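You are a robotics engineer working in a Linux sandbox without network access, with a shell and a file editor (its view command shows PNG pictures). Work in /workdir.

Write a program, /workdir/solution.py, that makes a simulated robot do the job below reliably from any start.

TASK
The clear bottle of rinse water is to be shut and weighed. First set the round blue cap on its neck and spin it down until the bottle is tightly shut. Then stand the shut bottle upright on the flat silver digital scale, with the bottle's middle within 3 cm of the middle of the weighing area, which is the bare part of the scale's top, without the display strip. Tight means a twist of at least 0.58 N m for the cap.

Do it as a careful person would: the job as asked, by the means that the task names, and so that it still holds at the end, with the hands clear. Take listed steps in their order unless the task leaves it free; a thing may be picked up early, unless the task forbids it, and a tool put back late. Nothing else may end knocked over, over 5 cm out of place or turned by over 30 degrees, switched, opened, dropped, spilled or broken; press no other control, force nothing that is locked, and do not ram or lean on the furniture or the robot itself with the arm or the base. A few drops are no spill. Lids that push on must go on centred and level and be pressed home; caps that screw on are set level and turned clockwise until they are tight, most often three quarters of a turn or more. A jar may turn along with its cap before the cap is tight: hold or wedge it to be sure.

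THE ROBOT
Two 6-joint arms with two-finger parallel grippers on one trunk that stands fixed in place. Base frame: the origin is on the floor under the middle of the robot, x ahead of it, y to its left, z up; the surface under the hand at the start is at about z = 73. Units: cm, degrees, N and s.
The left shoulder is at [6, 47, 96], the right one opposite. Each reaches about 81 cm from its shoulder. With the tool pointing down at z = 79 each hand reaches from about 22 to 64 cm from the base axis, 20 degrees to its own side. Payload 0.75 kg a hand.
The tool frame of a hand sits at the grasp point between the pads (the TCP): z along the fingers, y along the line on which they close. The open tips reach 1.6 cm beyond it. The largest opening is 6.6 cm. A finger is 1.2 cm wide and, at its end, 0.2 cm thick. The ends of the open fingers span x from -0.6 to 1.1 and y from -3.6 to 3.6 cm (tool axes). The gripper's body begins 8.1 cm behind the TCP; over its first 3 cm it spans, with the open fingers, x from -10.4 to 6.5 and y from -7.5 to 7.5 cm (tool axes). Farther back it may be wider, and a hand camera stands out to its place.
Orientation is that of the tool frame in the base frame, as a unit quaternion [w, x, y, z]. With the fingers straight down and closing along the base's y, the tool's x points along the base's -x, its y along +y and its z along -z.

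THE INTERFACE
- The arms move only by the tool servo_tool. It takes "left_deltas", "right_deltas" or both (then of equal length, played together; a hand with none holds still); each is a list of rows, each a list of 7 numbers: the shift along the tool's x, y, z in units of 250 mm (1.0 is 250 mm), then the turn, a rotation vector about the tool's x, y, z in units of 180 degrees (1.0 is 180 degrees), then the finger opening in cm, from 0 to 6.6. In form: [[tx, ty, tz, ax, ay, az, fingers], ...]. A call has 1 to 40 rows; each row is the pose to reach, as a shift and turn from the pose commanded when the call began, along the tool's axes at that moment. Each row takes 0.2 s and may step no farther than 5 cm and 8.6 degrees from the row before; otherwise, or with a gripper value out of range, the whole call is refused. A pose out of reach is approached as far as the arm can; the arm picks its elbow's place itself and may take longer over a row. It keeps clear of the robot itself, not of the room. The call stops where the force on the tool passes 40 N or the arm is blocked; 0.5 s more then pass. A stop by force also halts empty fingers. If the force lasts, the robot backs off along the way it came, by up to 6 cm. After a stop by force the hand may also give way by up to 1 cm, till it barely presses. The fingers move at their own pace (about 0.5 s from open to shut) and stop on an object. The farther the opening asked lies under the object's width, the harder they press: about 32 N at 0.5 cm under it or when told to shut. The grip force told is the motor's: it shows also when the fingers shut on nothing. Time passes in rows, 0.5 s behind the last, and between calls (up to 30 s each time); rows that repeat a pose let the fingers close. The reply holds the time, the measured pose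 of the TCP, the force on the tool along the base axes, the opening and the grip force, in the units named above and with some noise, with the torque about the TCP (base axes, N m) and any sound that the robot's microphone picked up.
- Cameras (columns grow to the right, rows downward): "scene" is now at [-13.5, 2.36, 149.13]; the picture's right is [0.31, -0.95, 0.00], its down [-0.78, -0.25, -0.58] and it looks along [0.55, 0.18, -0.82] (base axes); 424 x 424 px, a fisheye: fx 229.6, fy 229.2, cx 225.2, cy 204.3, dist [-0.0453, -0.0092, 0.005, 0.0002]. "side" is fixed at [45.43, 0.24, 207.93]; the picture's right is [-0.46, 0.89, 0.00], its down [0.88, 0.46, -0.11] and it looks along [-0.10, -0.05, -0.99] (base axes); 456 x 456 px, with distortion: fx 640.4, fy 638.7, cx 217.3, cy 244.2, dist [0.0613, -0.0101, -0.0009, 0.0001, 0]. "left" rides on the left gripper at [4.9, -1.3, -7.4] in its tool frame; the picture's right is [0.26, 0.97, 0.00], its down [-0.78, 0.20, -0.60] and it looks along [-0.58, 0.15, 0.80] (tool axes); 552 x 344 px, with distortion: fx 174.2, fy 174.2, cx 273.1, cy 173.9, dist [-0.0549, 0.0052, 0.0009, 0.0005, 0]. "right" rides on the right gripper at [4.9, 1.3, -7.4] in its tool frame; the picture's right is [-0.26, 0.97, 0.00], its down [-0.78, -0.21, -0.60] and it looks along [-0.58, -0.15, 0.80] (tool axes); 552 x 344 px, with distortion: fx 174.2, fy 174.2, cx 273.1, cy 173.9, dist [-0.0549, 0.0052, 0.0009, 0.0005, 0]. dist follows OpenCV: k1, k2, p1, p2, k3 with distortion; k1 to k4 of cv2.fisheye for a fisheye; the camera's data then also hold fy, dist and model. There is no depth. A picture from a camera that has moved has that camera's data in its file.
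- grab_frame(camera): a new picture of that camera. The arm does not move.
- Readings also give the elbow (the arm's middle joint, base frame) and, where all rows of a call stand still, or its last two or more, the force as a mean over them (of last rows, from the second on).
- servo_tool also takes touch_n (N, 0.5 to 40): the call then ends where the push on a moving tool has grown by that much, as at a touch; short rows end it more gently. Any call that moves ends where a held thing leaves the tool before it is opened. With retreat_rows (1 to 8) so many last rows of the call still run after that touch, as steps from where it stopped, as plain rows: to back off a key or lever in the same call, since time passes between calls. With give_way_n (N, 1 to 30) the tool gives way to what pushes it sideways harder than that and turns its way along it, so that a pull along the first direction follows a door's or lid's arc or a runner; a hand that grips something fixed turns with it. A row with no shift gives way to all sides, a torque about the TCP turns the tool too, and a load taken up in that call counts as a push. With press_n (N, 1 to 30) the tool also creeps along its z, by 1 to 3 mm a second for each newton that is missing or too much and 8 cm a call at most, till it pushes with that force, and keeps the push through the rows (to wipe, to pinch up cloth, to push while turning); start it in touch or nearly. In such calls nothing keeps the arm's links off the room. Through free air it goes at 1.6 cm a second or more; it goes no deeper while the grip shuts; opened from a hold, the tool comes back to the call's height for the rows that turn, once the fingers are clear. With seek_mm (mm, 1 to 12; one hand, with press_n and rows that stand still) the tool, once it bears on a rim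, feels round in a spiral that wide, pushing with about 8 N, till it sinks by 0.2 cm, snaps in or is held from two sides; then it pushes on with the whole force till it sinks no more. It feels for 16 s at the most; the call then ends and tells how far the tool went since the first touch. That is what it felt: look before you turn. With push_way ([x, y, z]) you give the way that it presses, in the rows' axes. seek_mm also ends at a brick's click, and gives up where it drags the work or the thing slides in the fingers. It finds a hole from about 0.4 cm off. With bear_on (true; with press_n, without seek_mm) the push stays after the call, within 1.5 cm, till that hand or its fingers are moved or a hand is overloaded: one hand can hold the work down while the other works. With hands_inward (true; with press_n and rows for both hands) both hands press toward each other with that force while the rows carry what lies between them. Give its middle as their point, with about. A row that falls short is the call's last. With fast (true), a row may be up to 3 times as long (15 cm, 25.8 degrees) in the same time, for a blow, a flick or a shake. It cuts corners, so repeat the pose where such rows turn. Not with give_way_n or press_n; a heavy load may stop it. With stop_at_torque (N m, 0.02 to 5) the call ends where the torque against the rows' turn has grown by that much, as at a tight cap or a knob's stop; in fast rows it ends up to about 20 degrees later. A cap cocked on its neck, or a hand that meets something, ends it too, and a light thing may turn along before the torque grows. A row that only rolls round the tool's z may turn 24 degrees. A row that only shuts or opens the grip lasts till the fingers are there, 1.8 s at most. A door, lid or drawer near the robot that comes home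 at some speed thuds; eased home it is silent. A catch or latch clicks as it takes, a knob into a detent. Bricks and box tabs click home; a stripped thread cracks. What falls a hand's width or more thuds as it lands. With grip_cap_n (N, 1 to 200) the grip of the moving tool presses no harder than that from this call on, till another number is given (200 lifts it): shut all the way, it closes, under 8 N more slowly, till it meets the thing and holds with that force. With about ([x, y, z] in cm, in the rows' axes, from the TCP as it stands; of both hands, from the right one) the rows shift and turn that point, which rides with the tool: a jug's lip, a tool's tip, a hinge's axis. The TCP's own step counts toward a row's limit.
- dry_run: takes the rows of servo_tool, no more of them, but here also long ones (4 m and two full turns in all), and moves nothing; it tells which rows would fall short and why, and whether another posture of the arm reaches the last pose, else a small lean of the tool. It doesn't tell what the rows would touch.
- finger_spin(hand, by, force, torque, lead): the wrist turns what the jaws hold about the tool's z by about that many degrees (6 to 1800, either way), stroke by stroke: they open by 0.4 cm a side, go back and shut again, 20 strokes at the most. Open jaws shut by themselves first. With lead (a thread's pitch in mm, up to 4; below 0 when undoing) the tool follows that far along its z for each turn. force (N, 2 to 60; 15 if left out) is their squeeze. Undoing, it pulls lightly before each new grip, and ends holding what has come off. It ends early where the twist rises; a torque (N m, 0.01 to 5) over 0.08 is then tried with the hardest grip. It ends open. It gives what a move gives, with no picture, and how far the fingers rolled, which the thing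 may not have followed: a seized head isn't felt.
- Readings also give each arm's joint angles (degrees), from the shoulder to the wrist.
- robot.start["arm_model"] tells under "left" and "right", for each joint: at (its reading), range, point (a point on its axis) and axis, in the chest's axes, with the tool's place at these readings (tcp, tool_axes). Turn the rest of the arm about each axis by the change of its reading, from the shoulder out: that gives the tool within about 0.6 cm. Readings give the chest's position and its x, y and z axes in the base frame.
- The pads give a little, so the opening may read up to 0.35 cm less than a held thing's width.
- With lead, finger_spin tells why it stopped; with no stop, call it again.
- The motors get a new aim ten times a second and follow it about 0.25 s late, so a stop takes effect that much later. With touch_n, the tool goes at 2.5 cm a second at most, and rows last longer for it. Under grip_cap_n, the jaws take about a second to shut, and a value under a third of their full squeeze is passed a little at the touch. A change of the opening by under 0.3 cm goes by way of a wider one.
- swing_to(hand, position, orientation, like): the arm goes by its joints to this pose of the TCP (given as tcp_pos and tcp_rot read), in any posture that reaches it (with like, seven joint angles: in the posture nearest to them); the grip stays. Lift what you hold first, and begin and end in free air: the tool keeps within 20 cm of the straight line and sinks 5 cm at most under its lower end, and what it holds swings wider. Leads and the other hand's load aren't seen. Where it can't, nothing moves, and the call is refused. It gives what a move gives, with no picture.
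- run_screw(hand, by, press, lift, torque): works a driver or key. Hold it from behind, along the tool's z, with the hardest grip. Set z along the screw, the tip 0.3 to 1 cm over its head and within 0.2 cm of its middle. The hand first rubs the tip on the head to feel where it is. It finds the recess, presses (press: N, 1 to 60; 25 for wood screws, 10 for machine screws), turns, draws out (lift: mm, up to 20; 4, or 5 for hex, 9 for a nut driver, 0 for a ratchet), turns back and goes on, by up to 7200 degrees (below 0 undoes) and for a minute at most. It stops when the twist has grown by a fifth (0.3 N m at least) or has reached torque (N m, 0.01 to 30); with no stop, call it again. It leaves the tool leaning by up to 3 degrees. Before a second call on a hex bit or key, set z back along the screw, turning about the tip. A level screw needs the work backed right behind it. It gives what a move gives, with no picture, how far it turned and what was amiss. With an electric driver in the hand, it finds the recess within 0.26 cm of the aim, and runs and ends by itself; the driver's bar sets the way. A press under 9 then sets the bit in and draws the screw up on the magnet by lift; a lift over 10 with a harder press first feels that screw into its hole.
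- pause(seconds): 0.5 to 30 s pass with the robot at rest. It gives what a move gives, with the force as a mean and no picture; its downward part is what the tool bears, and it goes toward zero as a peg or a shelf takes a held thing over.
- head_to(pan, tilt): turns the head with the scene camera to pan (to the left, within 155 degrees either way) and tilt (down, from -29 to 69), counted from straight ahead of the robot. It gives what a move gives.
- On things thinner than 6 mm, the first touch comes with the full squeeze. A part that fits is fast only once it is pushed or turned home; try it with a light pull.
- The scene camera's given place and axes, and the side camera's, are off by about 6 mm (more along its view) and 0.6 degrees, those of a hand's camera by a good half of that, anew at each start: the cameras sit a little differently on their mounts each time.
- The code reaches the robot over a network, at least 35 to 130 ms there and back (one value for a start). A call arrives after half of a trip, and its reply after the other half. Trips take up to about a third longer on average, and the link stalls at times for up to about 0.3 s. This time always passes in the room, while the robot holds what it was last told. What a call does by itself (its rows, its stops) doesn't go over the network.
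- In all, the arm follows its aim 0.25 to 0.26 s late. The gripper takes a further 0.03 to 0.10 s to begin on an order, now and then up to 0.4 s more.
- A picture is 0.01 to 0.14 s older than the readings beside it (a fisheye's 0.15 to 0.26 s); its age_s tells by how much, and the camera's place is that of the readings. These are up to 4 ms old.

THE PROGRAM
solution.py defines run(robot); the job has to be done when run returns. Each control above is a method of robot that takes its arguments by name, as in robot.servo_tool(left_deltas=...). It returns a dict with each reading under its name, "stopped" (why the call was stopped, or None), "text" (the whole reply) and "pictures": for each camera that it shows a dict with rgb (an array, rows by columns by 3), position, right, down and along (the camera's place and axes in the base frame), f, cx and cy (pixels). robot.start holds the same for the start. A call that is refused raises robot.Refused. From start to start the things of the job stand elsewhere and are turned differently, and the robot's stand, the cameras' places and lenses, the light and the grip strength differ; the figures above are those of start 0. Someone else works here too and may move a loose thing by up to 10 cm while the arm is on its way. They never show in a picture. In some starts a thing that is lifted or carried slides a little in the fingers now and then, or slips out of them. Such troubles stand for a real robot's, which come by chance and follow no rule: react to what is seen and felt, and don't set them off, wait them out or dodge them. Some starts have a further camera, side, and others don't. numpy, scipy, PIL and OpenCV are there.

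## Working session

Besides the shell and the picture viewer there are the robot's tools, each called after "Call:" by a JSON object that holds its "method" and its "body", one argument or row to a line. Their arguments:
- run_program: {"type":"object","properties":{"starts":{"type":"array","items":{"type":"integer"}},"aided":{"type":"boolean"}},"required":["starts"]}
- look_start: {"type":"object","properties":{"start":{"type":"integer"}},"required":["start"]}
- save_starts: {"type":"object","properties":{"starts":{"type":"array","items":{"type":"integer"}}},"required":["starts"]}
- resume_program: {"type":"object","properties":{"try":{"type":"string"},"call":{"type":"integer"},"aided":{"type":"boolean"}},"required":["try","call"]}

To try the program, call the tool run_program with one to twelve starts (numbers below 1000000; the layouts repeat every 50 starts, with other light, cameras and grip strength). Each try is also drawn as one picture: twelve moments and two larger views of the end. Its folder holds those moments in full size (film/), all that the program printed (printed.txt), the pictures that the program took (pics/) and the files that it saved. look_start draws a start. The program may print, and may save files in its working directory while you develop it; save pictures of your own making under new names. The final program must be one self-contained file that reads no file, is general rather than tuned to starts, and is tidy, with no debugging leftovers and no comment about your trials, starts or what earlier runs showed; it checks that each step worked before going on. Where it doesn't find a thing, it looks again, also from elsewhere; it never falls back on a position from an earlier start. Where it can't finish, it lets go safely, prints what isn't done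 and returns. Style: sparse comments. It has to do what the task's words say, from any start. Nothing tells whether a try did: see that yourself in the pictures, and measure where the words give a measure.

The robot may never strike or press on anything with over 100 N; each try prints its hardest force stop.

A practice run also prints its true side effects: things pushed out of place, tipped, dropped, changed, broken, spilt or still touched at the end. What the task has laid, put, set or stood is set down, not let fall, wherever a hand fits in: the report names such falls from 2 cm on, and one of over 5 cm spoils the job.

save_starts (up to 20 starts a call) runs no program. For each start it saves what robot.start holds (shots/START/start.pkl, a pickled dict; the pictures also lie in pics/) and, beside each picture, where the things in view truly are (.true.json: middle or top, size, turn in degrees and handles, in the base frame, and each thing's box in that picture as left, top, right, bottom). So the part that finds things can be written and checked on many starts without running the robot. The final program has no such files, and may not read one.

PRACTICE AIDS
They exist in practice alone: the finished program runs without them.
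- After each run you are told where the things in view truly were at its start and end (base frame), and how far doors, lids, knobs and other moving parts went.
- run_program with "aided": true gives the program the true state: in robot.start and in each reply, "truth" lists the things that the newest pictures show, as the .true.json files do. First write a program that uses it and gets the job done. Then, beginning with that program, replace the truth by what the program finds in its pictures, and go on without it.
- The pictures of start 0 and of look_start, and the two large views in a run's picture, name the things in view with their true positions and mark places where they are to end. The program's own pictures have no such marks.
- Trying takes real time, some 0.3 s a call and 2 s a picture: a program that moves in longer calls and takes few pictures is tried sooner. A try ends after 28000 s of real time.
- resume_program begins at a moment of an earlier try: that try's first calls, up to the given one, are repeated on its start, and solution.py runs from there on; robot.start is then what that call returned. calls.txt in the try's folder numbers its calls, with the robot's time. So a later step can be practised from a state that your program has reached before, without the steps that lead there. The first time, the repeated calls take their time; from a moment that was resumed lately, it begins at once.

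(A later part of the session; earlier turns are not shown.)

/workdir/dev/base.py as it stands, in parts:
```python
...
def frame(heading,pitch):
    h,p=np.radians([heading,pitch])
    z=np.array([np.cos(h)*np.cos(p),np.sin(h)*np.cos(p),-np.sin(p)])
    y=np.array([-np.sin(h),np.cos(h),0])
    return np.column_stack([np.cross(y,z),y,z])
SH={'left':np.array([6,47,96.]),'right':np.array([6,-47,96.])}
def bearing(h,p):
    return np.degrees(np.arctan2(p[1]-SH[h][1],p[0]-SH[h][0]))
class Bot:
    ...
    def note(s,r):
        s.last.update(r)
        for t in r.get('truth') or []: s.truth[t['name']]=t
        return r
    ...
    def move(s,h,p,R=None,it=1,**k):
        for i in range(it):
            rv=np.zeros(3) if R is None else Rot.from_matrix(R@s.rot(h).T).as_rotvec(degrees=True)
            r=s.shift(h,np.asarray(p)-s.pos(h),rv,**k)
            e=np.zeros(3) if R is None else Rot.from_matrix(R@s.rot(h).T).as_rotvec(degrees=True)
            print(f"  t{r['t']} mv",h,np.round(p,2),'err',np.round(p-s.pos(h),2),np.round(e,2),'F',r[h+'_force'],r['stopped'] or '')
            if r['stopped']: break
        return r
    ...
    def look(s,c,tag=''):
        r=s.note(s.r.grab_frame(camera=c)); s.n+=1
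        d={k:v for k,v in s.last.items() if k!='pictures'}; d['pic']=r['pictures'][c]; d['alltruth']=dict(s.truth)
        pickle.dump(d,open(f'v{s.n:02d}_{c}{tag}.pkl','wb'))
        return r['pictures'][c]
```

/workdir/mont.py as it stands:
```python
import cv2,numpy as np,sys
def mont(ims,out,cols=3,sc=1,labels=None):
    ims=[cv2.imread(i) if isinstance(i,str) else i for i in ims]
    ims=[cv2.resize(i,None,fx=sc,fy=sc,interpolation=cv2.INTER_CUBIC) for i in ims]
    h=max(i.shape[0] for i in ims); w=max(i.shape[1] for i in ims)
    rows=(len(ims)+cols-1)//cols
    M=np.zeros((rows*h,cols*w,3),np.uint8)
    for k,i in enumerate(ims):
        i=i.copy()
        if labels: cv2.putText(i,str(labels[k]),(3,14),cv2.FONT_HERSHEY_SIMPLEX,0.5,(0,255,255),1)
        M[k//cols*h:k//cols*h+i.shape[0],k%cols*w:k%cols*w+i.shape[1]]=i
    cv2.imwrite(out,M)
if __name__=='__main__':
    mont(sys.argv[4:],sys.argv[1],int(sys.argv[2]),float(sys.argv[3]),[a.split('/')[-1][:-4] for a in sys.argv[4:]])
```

View /tmp/a.png

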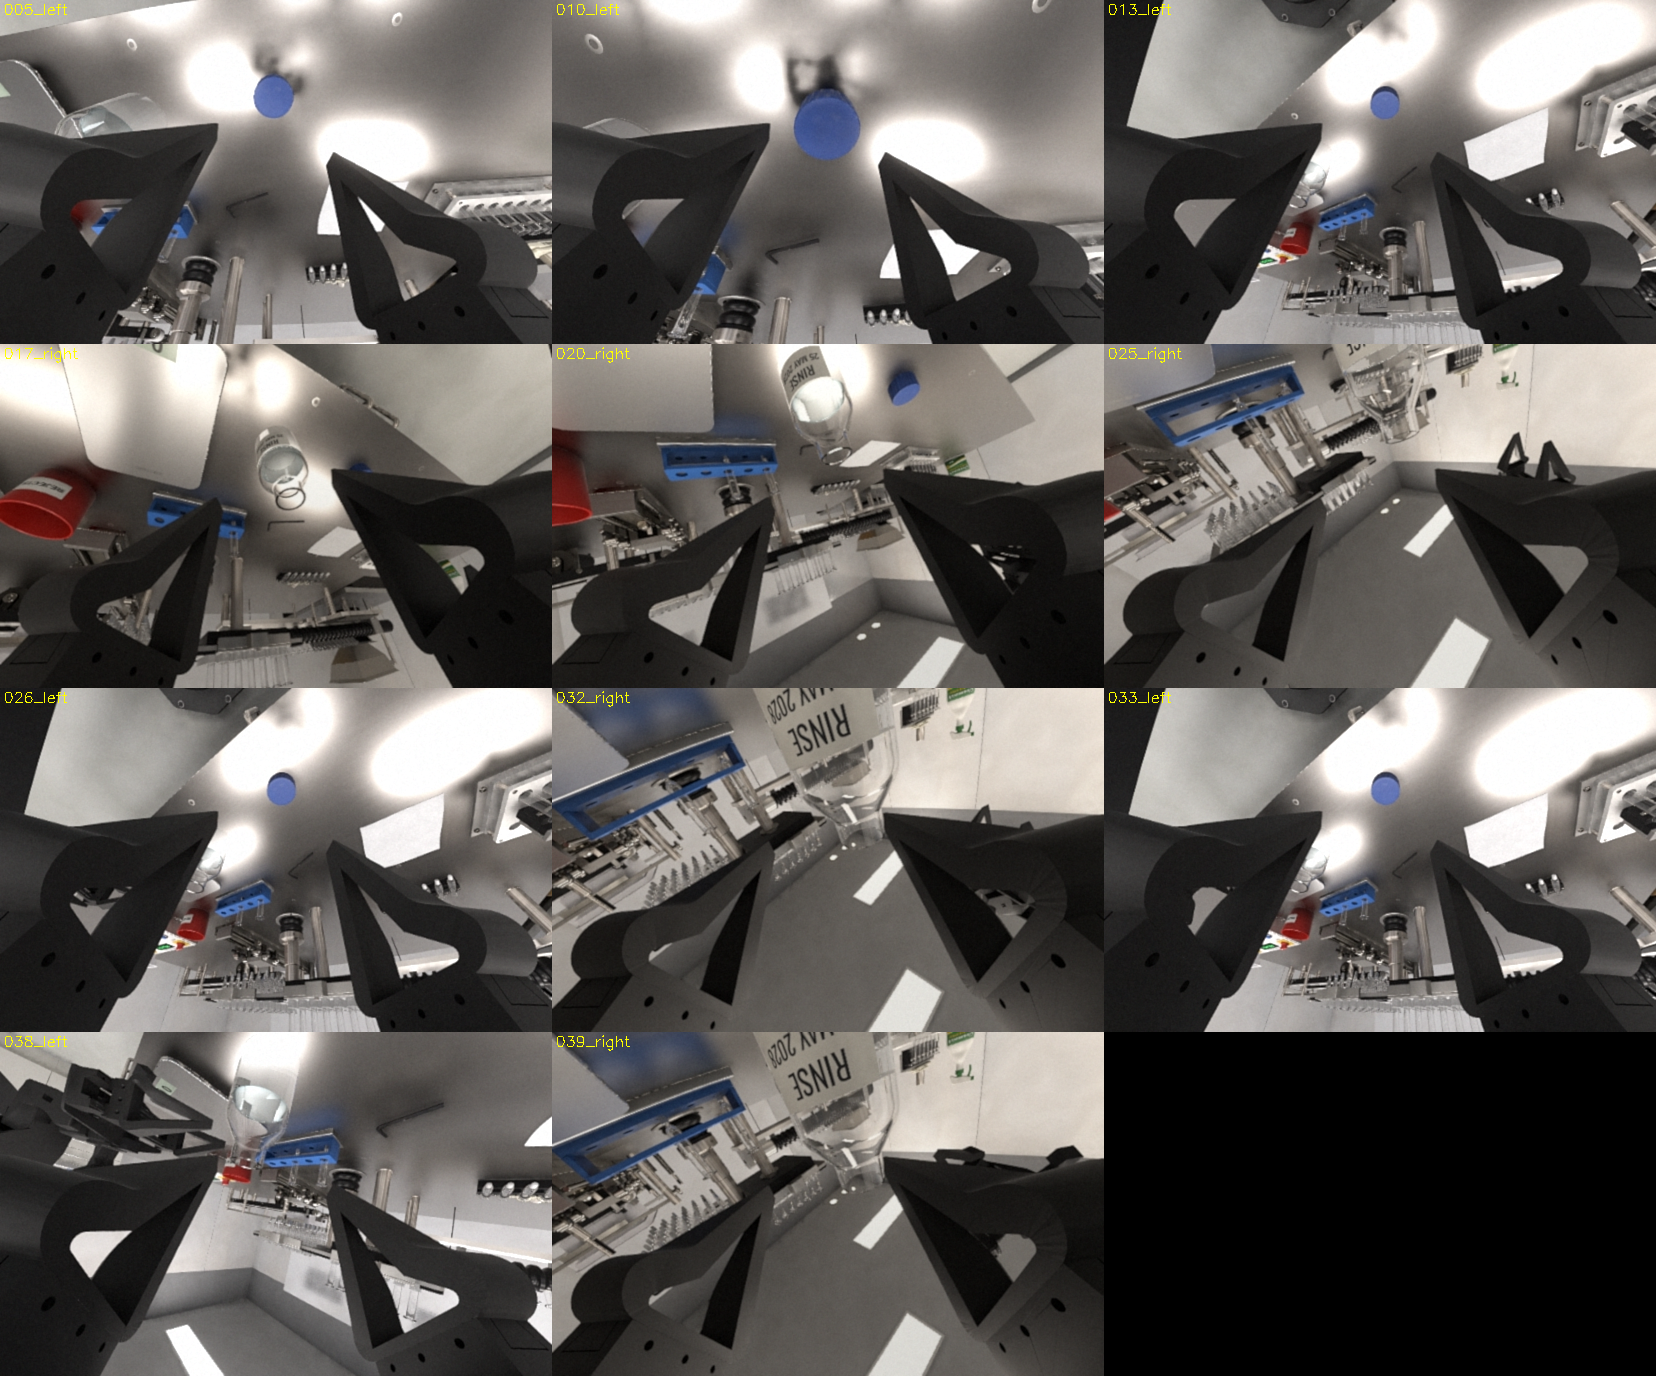

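View /workdir/runs/003_start0/film.png

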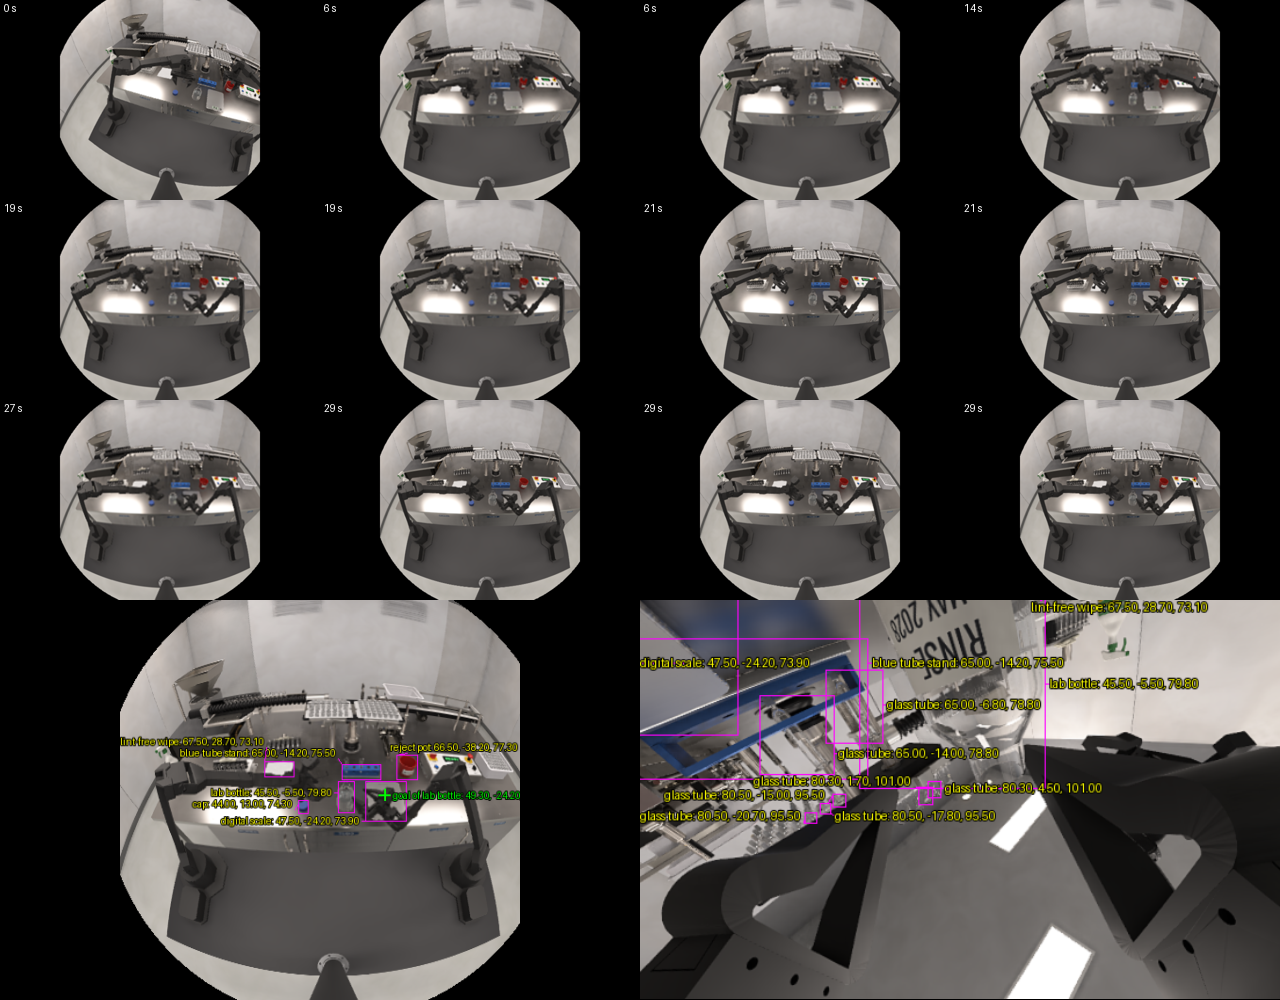

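```bash
cd /workdir; cat > dev/cam.py <<'E'
import numpy as np, cv2, pickle, glob, sys
sys.path.insert(0,'/workdir')
from mont import mont
from scipy.spatial.transform import Rotation as Rot
def load(f): return pickle.load(open(glob.glob(f)[0],'rb'))
def axes(p): return np.array([p['right'],p['down'],p['along']],float)
def project(p,P):
    P=np.asarray(P,float); q=(P-p['position'])@axes(p).T; k=p['dist']
    if p['model']=='fisheye':
        r=np.hypot(q[...,0],q[...,1])+1e-9; t=np.arctan2(r,q[...,2]); t2=t*t
        s=t*(1+t2*(k[0]+t2*(k[1]+t2*(k[2]+t2*k[3]))))/r; x,y=q[...,0]*s,q[...,1]*s
    else:
        z=np.maximum(q[...,2],1e-3); a,b=q[...,0]/z,q[...,1]/z; r2=a*a+b*b; s=1+r2*(k[0]+r2*(k[1]+r2*k[4]))
        x=a*s+2*k[2]*a*b+k[3]*(r2+2*a*a); y=b*s+k[2]*(r2+2*b*b)+2*k[3]*a*b
    return np.stack([p['f']*x+p['cx'],p['fy']*y+p['cy']],-1)
def plane(p,o,u,v,ur,vr,res):
    U,V=np.meshgrid(np.arange(*ur,res),np.arange(*vr,res)[::-1])
    uv=project(p,np.asarray(o)+U[...,None]*np.asarray(u)+V[...,None]*np.asarray(v)).astype(np.float32)
    return cv2.remap(np.ascontiguousarray(p['rgb'][...,::-1]),uv[...,0],uv[...,1],cv2.INTER_CUBIC)
def sideview(p,B,ur=(-6,6),vr=(72,90),res=0.025):
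    d=np.array(B)-p['position']; d[2]=0; d/=np.linalg.norm(d); u=np.array([d[1],-d[0],0])
    im=plane(p,[B[0],B[1],0],u,[0,0,1],ur,vr,res)
    for z in range(int(vr[0]),int(vr[1])):
        y=int((vr[1]-z)/res); cv2.line(im,(0,y),(25,y),(0,255,0),1); cv2.putText(im,str(z),(26,y+4),0,0.4,(0,255,0))
    for x in range(int(ur[0]),int(ur[1])):
        X=int((x-ur[0])/res); cv2.line(im,(X,0),(X,10 if x else 30),(0,255,0),1)
    return im
def rotof(d,h):
    w,x,y,z=d[h+'_tcp_rot']; return Rot.from_quat([x,y,z,w]).as_matrix()
E
cd dev; python3 -c "
from cam import *
B=[45.5,-5.5,80]
ims=[sideview(load(f'../runs/003_start0/v{n}_*')['pic'],B) for n in ('05','06','10','12')]
mont(ims,'/tmp/a.png',4)
for n in ('01','02','03','04','05','06','12'):
    d=load(f'../runs/003_start0/v{n}_*')
    for t in d['truth']:
        if t['name'] in('cap','lab bottle','digital scale tare button') and 'box' in t: b=t['box']; print(n,t['name'],(b[0]+b[2])/2,(b[1]+b[3])/2,project(d['pic'],t['centre']).round(1))
"
```

```text
(no output)
```

View /tmp/a.png

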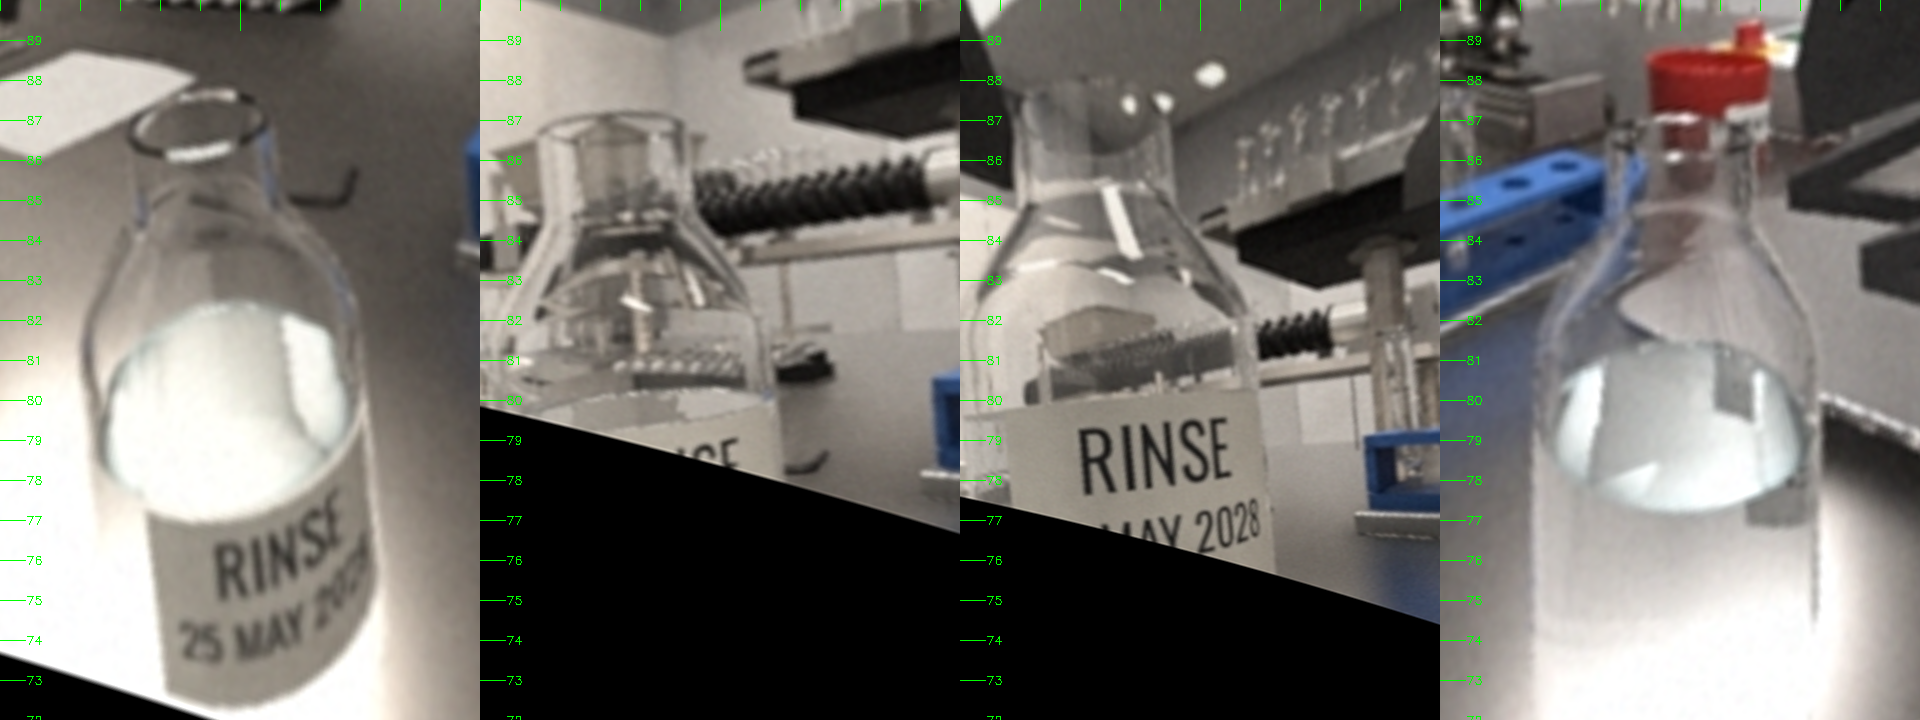

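```bash
cd /workdir/dev; cat >> cam.py <<'E'
def rays(p,uv):
    uv=np.asarray(uv,np.float64).reshape(-1,1,2); K=np.array([[p['f'],0,p['cx']],[0,p['fy'],p['cy']],[0,0,1.]])
    if p['model']=='fisheye': q=cv2.fisheye.undistortPoints(uv,K,np.asarray(p['dist'],float))
    else: q=cv2.undistortPointsIter(uv,K,np.asarray(p['dist'],float),None,None,(3,40,1e-6))
    q=np.c_[q.reshape(-1,2),np.ones(len(q))]; return q/np.linalg.norm(q,axis=1,keepdims=True)
def segments(p):
    g=cv2.cvtColor(p['rgb'],cv2.COLOR_RGB2GRAY); g=cv2.resize(g,None,fx=2,fy=2,interpolation=cv2.INTER_CUBIC)
    L=cv2.createLineSegmentDetector(cv2.LSD_REFINE_STD,0.6).detect(g)[0].reshape(-1,4); L=(L-0.5)/2
    ln=np.hypot(L[:,0]-L[:,2],L[:,1]-L[:,3]); k=ln>10
    return L[k],ln[k]
def manhattan(p,draw=False):
    L,ln=segments(p); A=axes(p)
    a,b=rays(p,L[:,:2])@A,rays(p,L[:,2:])@A
    n=np.cross(a,b); n/=np.linalg.norm(n,axis=1,keepdims=True); m=a+b; m/=np.linalg.norm(m,axis=1,keepdims=True)
    sig=np.hypot(1.2/ln**1.25,0.004)
    R=np.eye(3)
    for s in (6,6,4,4,3,2,2,1.5,1,1,.5,.5,0,0,0):
        nn=n@R.T; mm=m@R.T; lev=np.sqrt(np.maximum(1-mm**2,0.02)); e=nn/lev; k=np.abs(e).argmin(1); i=np.arange(len(k))
        r=e[i,k]; sg=np.hypot(sig,np.radians(s)/2)
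        w=1/sg**2/(1+(r/(2*sg))**2)**2*(np.minimum(ln,40)/40 if s>1 else 1)
        J=np.cross(nn,np.eye(3)[k])/lev[i,k][:,None]
        H=J.T@(J*w[:,None]); R=Rot.from_rotvec(-np.linalg.solve(H+np.eye(3)*10,J.T@(w*r))).as_matrix()@R
    inl=np.abs(r)<2*sig
    im=None
    if draw:
        im=cv2.resize(p['rgb'][...,::-1],None,fx=2,fy=2)
        for l,kk,ok in zip(L,k,inl): cv2.line(im,tuple((l[:2]*2).astype(int)),tuple((l[2:]*2).astype(int)),[(0,0,255),(0,255,0),(255,0,0)][kk] if ok else (0,255,255),2 if ok else 1)
    return R,np.degrees(np.sqrt(np.diag(np.linalg.inv(H)))),[int(ln[inl&(k==j)].sum()) for j in range(3)],im
E
python3 -c "
from cam import *
print(load('../runs/003_start0/v01*')['truth'][:3])
ims=[]
for f in sorted(glob.glob('../runs/003_start0/v*pkl')):
    d=load(f); R,sd,c,im=manhattan(d['pic'],1); ims.append(im)
    print(f[-14:],Rot.from_matrix(R).as_rotvec(degrees=True).round(2),sd.round(2),c)
mont([ims[i] for i in (0,1,3,4)],'/tmp/a.png',2,0.7)
for s in range(20):
    d=load(f'../shots/{s}/start.pkl'); print(s,*[Rot.from_matrix(manhattan(d['pictures'][c])[0]).as_rotvec(degrees=True).round(1) for c in ('left','right','scene')])
"
```

```text
[{'name': 'lab bottle', 'centre': [45.5, -5.5, 79.8], 'size': [7.0, 7.0, 13.6], 'yaw': -32.0, 'tilt': 0, 'foot_top_z': [73.0, 86.6]}, {'name': 'digital scale pan', 'top': [49.3, -24.2, 74.8], 'size': [14.6, 14.0], 'yaw': -90.0}, {'name': 'cap', 'centre': [44.0, 13.0, 74.3], 'size': [4.7, 4.7, 2.6], 'yaw': -90.0, 'tilt': 0, 'foot_top_z': [73.0, 75.6]}]
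0/v01_left.pkl [ 0.17 -0.04  1.01] [0.15 0.2  0.15] [407, 1092, 1271]
0/v02_left.pkl [ 0.65 -0.65  2.58] [0.18 0.31 0.34] [205, 400, 828]
0/v03_left.pkl [-0.04  0.22  1.13] [0.15 0.19 0.14] [638, 1413, 1075]
/v04_right.pkl [ 2.19  3.56 -6.04] [0.17 0.15 0.13] [952, 1329, 1038]
/v05_right.pkl [ 3.62  4.12 -5.27] [0.11 0.13 0.1 ] [995, 1879, 812]
/v06_right.pkl [ 2.98  3.87 -3.23] [0.09 0.13 0.14] [627, 2527, 1646]
0/v07_left.pkl [-0.04  0.12  1.11] [0.15 0.07 0.15] [565, 1330, 1210]
/v08_scene.pkl [-0.05 -0.38 -0.05] [0.1  0.15 0.12] [1195, 2500, 896]
0/v09_side.pkl [1.5  1.48 0.02] [0.15 0.17 0.1 ] [583, 1942, 402]
/v10_right.pkl [ 3.08  4.11 -3.  ] [0.1  0.14 0.15] [681, 2233, 1741]
0/v11_left.pkl [-0.1   0.28  1.16] [0.15 0.18 0.15] [672, 1395, 1150]
0/v12_left.pkl [-0.5   0.79  1.1 ] [0.09 0.16 0.16] [870, 1677, 729]
/v13_right.pkl [ 3.11  4.07 -2.87] [0.1  0.13 0.14] [731, 2302, 1747]
/v14_scene.pkl [ 0.06 -0.34  0.01] [0.1  0.14 0.11] [1351, 2513, 822]
0/v15_side.pkl [1.22 1.94 0.04] [0.11 0.1  0.1 ] [504, 1880, 452]
0 [-0.  -0.1  1.2] [ 2.   2.2 -5.5] [ 0.2 -0.2 -0. ]
1 [-2.3  0.1  3.1] [-1.3 -1.   3.9] [-0.2  0.2 -0.4]
2 [ 1.5 -2.4 -1.4] [ 4.5 -1.2 -0.4] [-0.6 -0.2  0. ]
3 [-1.9 -0.7  1.9] [-2.2 -0.7 -2. ] [-0.2 -0.5 -0. ]
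4 [-0.6 -0.9 -0.2] [-1.9  1.1  3.4] [-0.3 -0.  -0.2]
5 [0.2 0.1 4.4] [5.2 1.5 1.3] [-0.   0.3 -0.2]
6 [ 1.9  0.4 -1. ] [-4.4 -2.5  4.6] [-0.7  0.2 -0.5]
7 [ 0.6 -1.1  4.3] [-1.3  0.1  1. ] [0.2 0.3 0. ]
8 [-1.4 -0.4  1.4] [-2.3 -1.4 -2.4] [-0.2 -0.1  0.1]
9 [-0.4 -0.6 -1. ] [ 1.7  2.3 -1.3] [ 0.5 -0.  -0.1]
10 [ 1.5  1.2 -2.7] [1.4 0.1 3.1] [0.1 0.4 0.7]
11 [-1.  -0.2 -0.9] [ 0.2 -1.   0.5] [ 0.3 -0.   0.1]
12 [-1.8  0.5 -2. ] [-0.5  0.7  1.6] [-0.2 -0.   0.1]
13 [ 2.9 -3.2  1.6] [-1.2 -2.6 -2.8] [0.2 0.9 0.3]
14 [ 2.3 -2.8  1.2] [ 0.2 -3.5 -0.4] [-0.4 -0.3 -0.3]
15 [-2.5  2.7  1.6] [ 1.2 -1.8  3.3] [-0.   0.4  0.2]
16 [1.6 1.1 1.7] [-1.2 -0.5 -0.7] [-0.2  0.3  0.5]
17 [-6.   4.9  3.9] [ 0.4 -1.  -2.2] [ 0.2  0.1 -0.3]
18 [0.9 0.3 5. ] [-0.1 -0.8 -7.4] [-0.7  0.6 -0.7]
19 [ 0.5 -0.8 -0.2] [2.2 0.2 1.3] [0.1 0.2 0.5]
```

View /tmp/a.png

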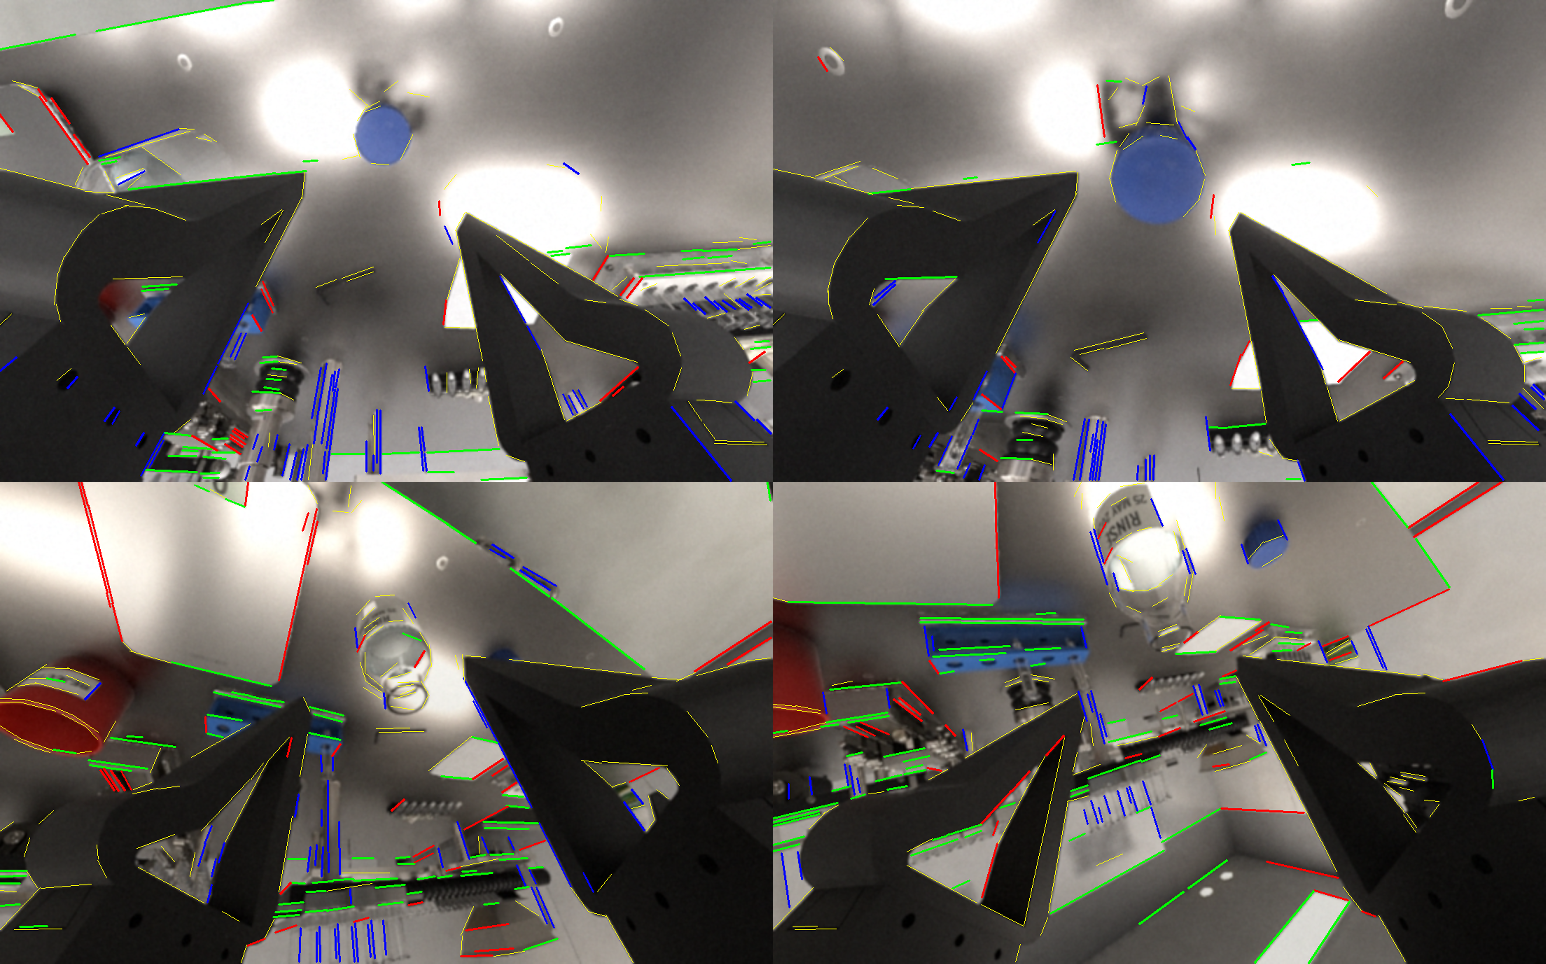

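```bash
cd /workdir; cat > dev/e2.py <<'E'
import builtins
def run(robot):
    b=Bot(robot); log=open('log.txt','w')
    globals()['print']=lambda *a: builtins.print(*a,file=log,flush=True)
    pickle.dump(dict(robot.start),open('start.pkl','wb'))
    b.note(robot.head_to(pan=-5,tilt=52))
    park={'left':np.array([33,27,102.]),'right':np.array([33,-33,102.])}
    for h in SH: b.move(h,park[h],frame(bearing(h,park[h]),90))
    b.look('scene')
    for h in SH: b.look(h)
    B=np.array(b.truth['lab bottle']['centre']); C=np.array(b.truth['cap']['centre'])
    rng=np.random.default_rng(int(B[0]*10))
    for h in SH:
        for i in range(12):
            T=(B+C)/2 if h=='left' else B
            hd=bearing(h,T)+rng.uniform(-6,6); D=np.linalg.norm((T-SH[h])[:2])
            pitch=rng.uniform(65,95) if i<8 or h=='left' else rng.uniform(15,55)
            R=frame(hd,pitch)
            r=min(D-rng.uniform(-5,6)-(8 if pitch<56 else 0),52+20*np.cos(np.radians(pitch))-rng.uniform(0,5))
            p=SH[h]+frame(hd,0)[:,2]*r; p[2]=rng.uniform(91,98)
            R=R@Rot.from_rotvec([rng.uniform(-10,10),0,rng.uniform(-35,35)*(pitch>56)],degrees=True).as_matrix()
            b.move(h,p,R,hold=2); b.look(h)
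        b.move(h,park[h],frame(bearing(h,park[h]),90),hold=2); b.look(h)
    b.look('scene')
E
cat dev/base.py dev/e2.py > solution.py
```

```text
(no output)
```

Call:
{"method": "run_program", "body": {
  "starts": [0,1,5,6,17,18],
  "aided": true
}}

```text
start 0: the program ran to its end; ended at 63 s after 59 calls; force stops 0; side effects: none; picture: runs/004_start0/film.png
truly, at the start (base frame, cm): lab bottle middle [45.5, -5.5, 79.8], turned -32.0 degrees; digital scale pan top [49.3, -24.2, 74.8], turned -90.0 degrees; cap middle [44.0, 13.0, 74.3], turned -90.0 degrees; digital scale tare button middle [38.9, -29.7, 74.9], slid to -0.0 (shut 0.0, open 0.2); digital scale middle [47.5, -24.2, 73.9], turned -90.0 degrees; glass tube middle [65.0, -14.0, 78.8], turned -90.0 degrees; hex key middle [64.0, 6.8, 73.2], turned -70.0 degrees; glass tube middle [65.0, -6.8, 78.8], turned -90.0 degrees; blue tube stand middle [65.0, -14.2, 75.5], turned -90.0 degrees; reject pot middle [66.5, -38.2, 77.3], turned -90.0 degrees; glass tube middle [80.5, -23.5, 95.5], turned -90.0 degrees; glass tube middle [80.5, -26.3, 95.5], turned -90.0 degrees; glass tube middle [80.5, -20.7, 95.5], turned -90.0 degrees; glass tube middle [80.5, -29.2, 95.5], turned -90.0 degrees; glass tube middle [80.5, -17.8, 95.5], turned -90.0 degrees; glass tube middle [80.5, -32.0, 95.5], turned -90.0 degrees
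truly, at the end (base frame, cm): lab bottle middle [45.5, -5.5, 79.8], turned -32.0 degrees; digital scale pan top [49.3, -24.2, 74.8], turned -90.0 degrees; digital scale middle [47.5, -24.2, 73.9], turned -90.0 degrees; glass tube middle [65.0, -14.0, 78.8], turned -90.0 degrees; cap middle [44.0, 13.0, 74.3], turned -90.0 degrees; glass tube middle [65.0, -6.8, 78.8], turned -90.0 degrees; blue tube stand middle [65.0, -14.2, 75.5], turned -90.0 degrees; hex key middle [64.0, 6.8, 73.2], turned -70.0 degrees; reject pot middle [66.5, -38.2, 77.3], turned -90.0 degrees; glass tube middle [80.5, -15.0, 95.5], turned -90.0 degrees; glass tube middle [80.5, -17.8, 95.5], turned -90.0 degrees; glass tube middle [80.5, -20.7, 95.5], turned -90.0 degrees; glass tube middle [80.5, -23.5, 95.5], turned -90.0 degrees; glass tube middle [80.3, -6.8, 101.0], turned -90.0 degrees; glass tube middle [80.5, -26.3, 95.5], turned -90.0 degrees; glass tube middle [80.3, -4.0, 101.0], turned -90.0 degrees
truly, parts that move: digital scale tare button slides from 0 (shut) to 2 (open) mm: -0 at the start, -0 to -0 on the way, -0 at the end; reset button slides from 0 (shut) to 4 (open) mm: -0 at the start, -0 to -0 on the way, -0 at the end

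start 1: the program ran to its end; ended at 65 s after 59 calls; force stops 0; side effects: none; picture: runs/004_start1/film.png
truly, at the start (base frame, cm): lab bottle middle [34.4, 2.5, 79.8], turned 99.0 degrees; digital scale pan top [48.3, -21.0, 74.8], turned -90.0 degrees; digital scale tare button middle [37.9, -26.5, 74.9], slid to -0.0 (shut 0.0, open 0.2); cap middle [39.0, 13.0, 74.3], turned -90.0 degrees; digital scale middle [46.5, -21.0, 73.9], turned -90.0 degrees; glass tube middle [64.0, -10.8, 78.8], turned -90.0 degrees; lint-free wipe middle [62.5, 28.7, 73.1], its own corners [[55.2, 36.6, 73.1], [54.8, 21.8, 73.2], [69.5, 21.1, 73.1], [69.9, 35.8, 73.1]], 100% lying open; glass tube middle [75.3, 10.2, 101.0], turned -90.0 degrees; hex key middle [63.0, 10.0, 73.2], turned -70.0 degrees; glass tube middle [75.3, 7.4, 101.0], turned -90.0 degrees; glass tube middle [64.0, -3.6, 78.8], turned -90.0 degrees; blue tube stand middle [64.0, -11.0, 75.5], turned -90.0 degrees; glass tube middle [75.3, 4.5, 101.0], turned -90.0 degrees; glass tube middle [75.5, -20.7, 95.5], turned -90.0 degrees; glass tube middle [75.5, -17.8, 95.5], turned -90.0 degrees; glass tube middle [75.5, -23.5, 95.5], turned -90.0 degrees
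truly, at the end (base frame, cm): lab bottle middle [34.4, 2.5, 79.8], turned 99.0 degrees; digital scale pan top [48.3, -21.0, 74.8], turned -90.0 degrees; digital scale tare button middle [37.9, -26.5, 74.9], slid to -0.0 (shut 0.0, open 0.2); cap middle [39.0, 13.0, 74.3], turned -90.0 degrees; digital scale middle [46.5, -21.0, 73.9], turned -90.0 degrees; reject pot middle [65.5, -35.0, 77.3], turned -90.0 degrees; reset button middle [60.0, -55.0, 79.8], slid to -0.0 (shut 0.0, open 0.4); lint-free wipe middle [62.5, 28.7, 73.1], its own corners [[55.2, 36.6, 73.1], [54.8, 21.8, 73.2], [69.5, 21.1, 73.1], [69.9, 35.8, 73.1]], 100% lying open; glass tube middle [75.5, -32.0, 95.5], turned -90.0 degrees; glass tube middle [75.5, -29.2, 95.5], turned -90.0 degrees; glass tube middle [75.5, -26.4, 95.5], turned -90.0 degrees; glass tube middle [64.0, -10.8, 78.8], turned -90.0 degrees; glass tube middle [75.5, -23.5, 95.5], turned -90.0 degrees; pipette comb middle [60.0, 54.0, 81.5], turned -90.0 degrees; feed button middle [60.0, -61.0, 79.8], slid to -0.0 (shut 0.0, open 0.4); glass tube middle [75.5, -20.7, 95.5], turned -90.0 degrees
truly, parts that move: digital scale tare button slides from 0 (shut) to 2 (open) mm: -0 at the start, -0 to -0 on the way, -0 at the end; reset button slides from 0 (shut) to 4 (open) mm: -0 at the start, -0 to -0 on the way, -0 at the end; feed button slides from 0 (shut) to 4 (open) mm: -0 at the start, -0 to -0 on the way, -0 at the end

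start 5: the program ran to its end; ended at 65 s after 59 calls; force stops 0; side effects: none; picture: runs/004_start5/film.png
truly, at the start (base frame, cm): lab bottle middle [38.9, -6.1, 79.8], turned -13.0 degrees; digital scale pan top [49.3, -28.9, 74.8], turned -90.0 degrees; cap middle [44.0, 13.0, 74.3], turned -90.0 degrees; digital scale tare button middle [38.9, -34.4, 74.9], slid to -0.0 (shut 0.0, open 0.2); digital scale middle [47.5, -28.9, 73.9], turned -90.0 degrees; hex key middle [64.0, 2.1, 73.2], turned -70.0 degrees; glass tube middle [65.0, -18.7, 78.8], turned -90.0 degrees; glass tube middle [65.0, -11.5, 78.8], turned -90.0 degrees; blue tube stand middle [65.0, -18.9, 75.5], turned -90.0 degrees
truly, at the end (base frame, cm): lab bottle middle [38.9, -6.1, 79.8], turned -13.0 degrees; digital scale pan top [49.3, -28.9, 74.8], turned -90.0 degrees; digital scale middle [47.5, -28.9, 73.9], turned -90.0 degrees; cap middle [44.0, 13.0, 74.3], turned -90.0 degrees; glass tube middle [65.0, -18.7, 78.8], turned -90.0 degrees; glass tube middle [65.0, -11.5, 78.8], turned -90.0 degrees; blue tube stand middle [65.0, -18.9, 75.5], turned -90.0 degrees; hex key middle [64.0, 2.1, 73.2], turned -70.0 degrees; lint-free wipe middle [67.5, 28.7, 73.1], its own corners [[60.2, 36.6, 73.1], [59.8, 21.8, 73.2], [74.5, 21.1, 73.1], [74.9, 35.8, 73.1]], 100% lying open
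truly, parts that move: digital scale tare button slides from 0 (shut) to 2 (open) mm: -0 at the start, -0 to -0 on the way, -0 at the end

start 6: the program ran to its end; ended at 63 s after 59 calls; force stops 0; side effects: none; picture: runs/004_start6/film.png
truly, at the start (base frame, cm): lab bottle middle [44.1, 5.0, 79.8], turned -98.0 degrees; digital scale pan top [39.3, -22.0, 74.8], turned -90.0 degrees; digital scale middle [37.5, -22.0, 73.9], turned -90.0 degrees; digital scale tare button middle [28.9, -27.5, 74.9], slid to -0.0 (shut 0.0, open 0.2); glass tube middle [55.0, -11.8, 78.8], turned -90.0 degrees; cap middle [34.0, 18.0, 74.3], turned -90.0 degrees; glass tube middle [55.0, -4.6, 78.8], turned -90.0 degrees; blue tube stand middle [55.0, -12.0, 75.5], turned -90.0 degrees; glass tube middle [70.3, 15.2, 101.0], turned -90.0 degrees; glass tube middle [70.5, -15.7, 95.5], turned -90.0 degrees; glass tube middle [70.3, 12.4, 101.0], turned -90.0 degrees; glass tube middle [70.5, -12.8, 95.5], turned -90.0 degrees; glass tube middle [70.5, -18.5, 95.5], turned -90.0 degrees; glass tube middle [70.5, -10.0, 95.5], turned -90.0 degrees; glass tube middle [70.3, 9.5, 101.0], turned -90.0 degrees; glass tube middle [70.5, -21.3, 95.5], turned -90.0 degrees
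truly, at the end (base frame, cm): lab bottle middle [44.1, 5.0, 79.8], turned -98.0 degrees; digital scale pan top [39.3, -22.0, 74.8], turned -90.0 degrees; digital scale tare button middle [28.9, -27.5, 74.9], slid to -0.0 (shut 0.0, open 0.2); cap middle [34.0, 18.0, 74.3], turned -90.0 degrees; digital scale middle [37.5, -22.0, 73.9], turned -90.0 degrees; reject pot middle [56.5, -36.0, 77.3], turned -90.0 degrees; reset button middle [55.0, -50.0, 79.8], slid to -0.0 (shut 0.0, open 0.4); glass tube middle [55.0, -11.8, 78.8], turned -90.0 degrees; feed button middle [55.0, -56.0, 79.8], slid to -0.0 (shut 0.0, open 0.4); glass tube middle [70.5, -27.0, 95.5], turned -90.0 degrees; lint-free wipe middle [57.5, 33.7, 73.1], its own corners [[50.2, 41.6, 73.1], [49.8, 26.9, 73.2], [64.5, 26.1, 73.1], [64.9, 40.8, 73.1]], 100% lying open; glass tube middle [70.5, -24.2, 95.5], turned -90.0 degrees; glass tube middle [70.3, 15.2, 101.0], turned -90.0 degrees; glass tube middle [70.5, -21.3, 95.5], turned -90.0 degrees; glass tube middle [70.3, 12.4, 101.0], turned -90.0 degrees; glass tube middle [70.5, -18.5, 95.5], turned -90.0 degrees
truly, parts that move: digital scale tare button slides from 0 (shut) to 2 (open) mm: -0 at the start, -0 to -0 on the way, -0 at the end; reset button slides from 0 (shut) to 4 (open) mm: -0 at the start, -0 to -0 on the way, -0 at the end; feed button slides from 0 (shut) to 4 (open) mm: -0 at the start, -0 to -0 on the way, -0 at the end; main switch turns from 0 (shut) to 90 (open) degrees: 90 at the start, 90 to 90 on the way, 90 at the end

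start 17: the program ran to its end; ended at 59 s after 59 calls; force stops 0; side effects: none; picture: runs/004_start17/film.png
truly, at the start (base frame, cm): lab bottle middle [40.3, -0.2, 79.8], turned 30.0 degrees; digital scale pan top [55.3, -21.0, 74.8], turned -90.0 degrees; cap middle [44.0, 13.0, 74.3], turned -90.0 degrees; digital scale tare button middle [44.9, -26.5, 74.9], slid to -0.0 (shut 0.0, open 0.2); digital scale middle [53.5, -21.0, 73.9], turned -90.0 degrees; glass tube middle [71.0, -10.8, 78.8], turned -90.0 degrees
truly, at the end (base frame, cm): lab bottle middle [40.3, -0.2, 79.8], turned 30.0 degrees; digital scale pan top [55.3, -21.0, 74.8], turned -90.0 degrees; digital scale tare button middle [44.9, -26.5, 74.9], slid to -0.0 (shut 0.0, open 0.2); digital scale middle [53.5, -21.0, 73.9], turned -90.0 degrees; cap middle [44.0, 13.0, 74.3], turned -90.0 degrees; glass tube middle [71.0, -10.8, 78.8], turned -90.0 degrees; glass tube middle [71.0, -3.6, 78.8], turned -90.0 degrees; blue tube stand middle [71.0, -11.0, 75.5], turned -90.0 degrees
truly, parts that move: digital scale tare button slides from 0 (shut) to 2 (open) mm: -0 at the start, -0 to -0 on the way, -0 at the end; reset button slides from 0 (shut) to 4 (open) mm: -0 at the start, -0 to -0 on the way, -0 at the end

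start 18: the program ran to its end; ended at 64 s after 59 calls; force stops 0; side effects: none; picture: runs/004_start18/film.png
truly, at the start (base frame, cm): lab bottle middle [40.9, 2.8, 79.8], turned 27.0 degrees; digital scale pan top [44.3, -30.0, 74.8], turned -90.0 degrees; cap middle [39.0, 13.0, 74.3], turned -90.0 degrees; digital scale tare button middle [33.9, -35.5, 74.9], slid to -0.0 (shut 0.0, open 0.2); digital scale middle [42.5, -30.0, 73.9], turned -90.0 degrees; glass tube middle [60.0, -19.8, 78.8], turned -90.0 degrees; glass tube middle [60.0, -12.6, 78.8], turned -90.0 degrees; glass tube middle [75.3, 10.2, 101.0], turned -90.0 degrees; hex key middle [59.0, 1.0, 73.2], turned -70.0 degrees; glass tube middle [75.3, 7.4, 101.0], turned -90.0 degrees; glass tube middle [75.3, 4.5, 101.0], turned -90.0 degrees; glass tube middle [75.3, 1.7, 101.0], turned -90.0 degrees; blue tube stand middle [60.0, -20.0, 75.5], turned -90.0 degrees; glass tube middle [75.3, -1.2, 101.0], turned -90.0 degrees
truly, at the end (base frame, cm): lab bottle middle [40.9, 2.8, 79.8], turned 27.0 degrees; digital scale pan top [44.3, -30.0, 74.8], turned -90.0 degrees; cap middle [39.0, 13.0, 74.3], turned -90.0 degrees; glass tube middle [60.0, -12.6, 78.8], turned -90.0 degrees; hex key middle [59.0, 1.0, 73.2], turned -70.0 degrees; glass tube middle [60.0, -19.8, 78.8], turned -90.0 degrees; digital scale middle [42.5, -30.0, 73.9], turned -90.0 degrees; blue tube stand middle [60.0, -20.0, 75.5], turned -90.0 degrees; digital scale tare button middle [33.9, -35.5, 74.9], slid to -0.0 (shut 0.0, open 0.2); glass tube middle [75.3, -6.8, 101.0], turned -90.0 degrees; glass tube middle [75.3, -4.0, 101.0], turned -90.0 degrees; glass tube middle [75.3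, -1.2, 101.0], turned -90.0 degrees; glass tube middle [75.5, -15.0, 95.5], turned -90.0 degrees; lint-free wipe middle [62.5, 28.7, 73.1], its own corners [[55.2, 36.6, 73.1], [54.8, 21.8, 73.2], [69.5, 21.1, 73.1], [69.9, 35.8, 73.1]], 100% lying open; glass tube middle [75.3, 1.7, 101.0], turned -90.0 degrees; glass tube middle [75.5, -17.8, 95.5], turned -90.0 degrees
truly, parts that move: digital scale tare button slides from 0 (shut) to 2 (open) mm: -0 at the start, -0 to -0 on the way, -0 at the end
```

```bash
cd /workdir/dev; cat > t1.py <<'E'
from cam import *
import json
def truthof(s):
    T={}
    for f in glob.glob(f'/workdir/shots/{s%50}/pics/*.true.json'):
        for t in json.load(open(f))['things']: T.setdefault(t['name'],t)
    return T
def fixed(p,R):
    q=dict(p)
    for k in ('right','down','along'): q[k]=R@p[k]
    return q
if __name__=='__main__':
    ims=[];lab=[];med={'left':[],'right':[]}
    for s in (0,1,6,17):
        B=truthof(s)['lab bottle']['centre']
        for f in sorted(glob.glob(f'../runs/004_start{s}/v*t.pkl')):
            d=load(f); p=d['pic']; med[f.split('_')[-1][:-4]].append(p['rgb'][...,1])
            q=fixed(p,manhattan(p)[0])
            ims.append(plane(q,[B[0],B[1],86.6],[0,-1,0],[1,0,0],(-4.5,4.5),(-4.5,4.5),0.08)); lab.append(f'{s}{f.split("/v")[1][:4]}')
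    mont(ims,'/tmp/a.png',14,1,lab)
    mont([cv2.cvtColor(np.percentile(v,85,axis=0).astype(np.uint8),cv2.COLOR_GRAY2BGR) for v in med.values()],'/tmp/b.png',2,1)
E
python3 t1.py
```

```text
(no output)
```

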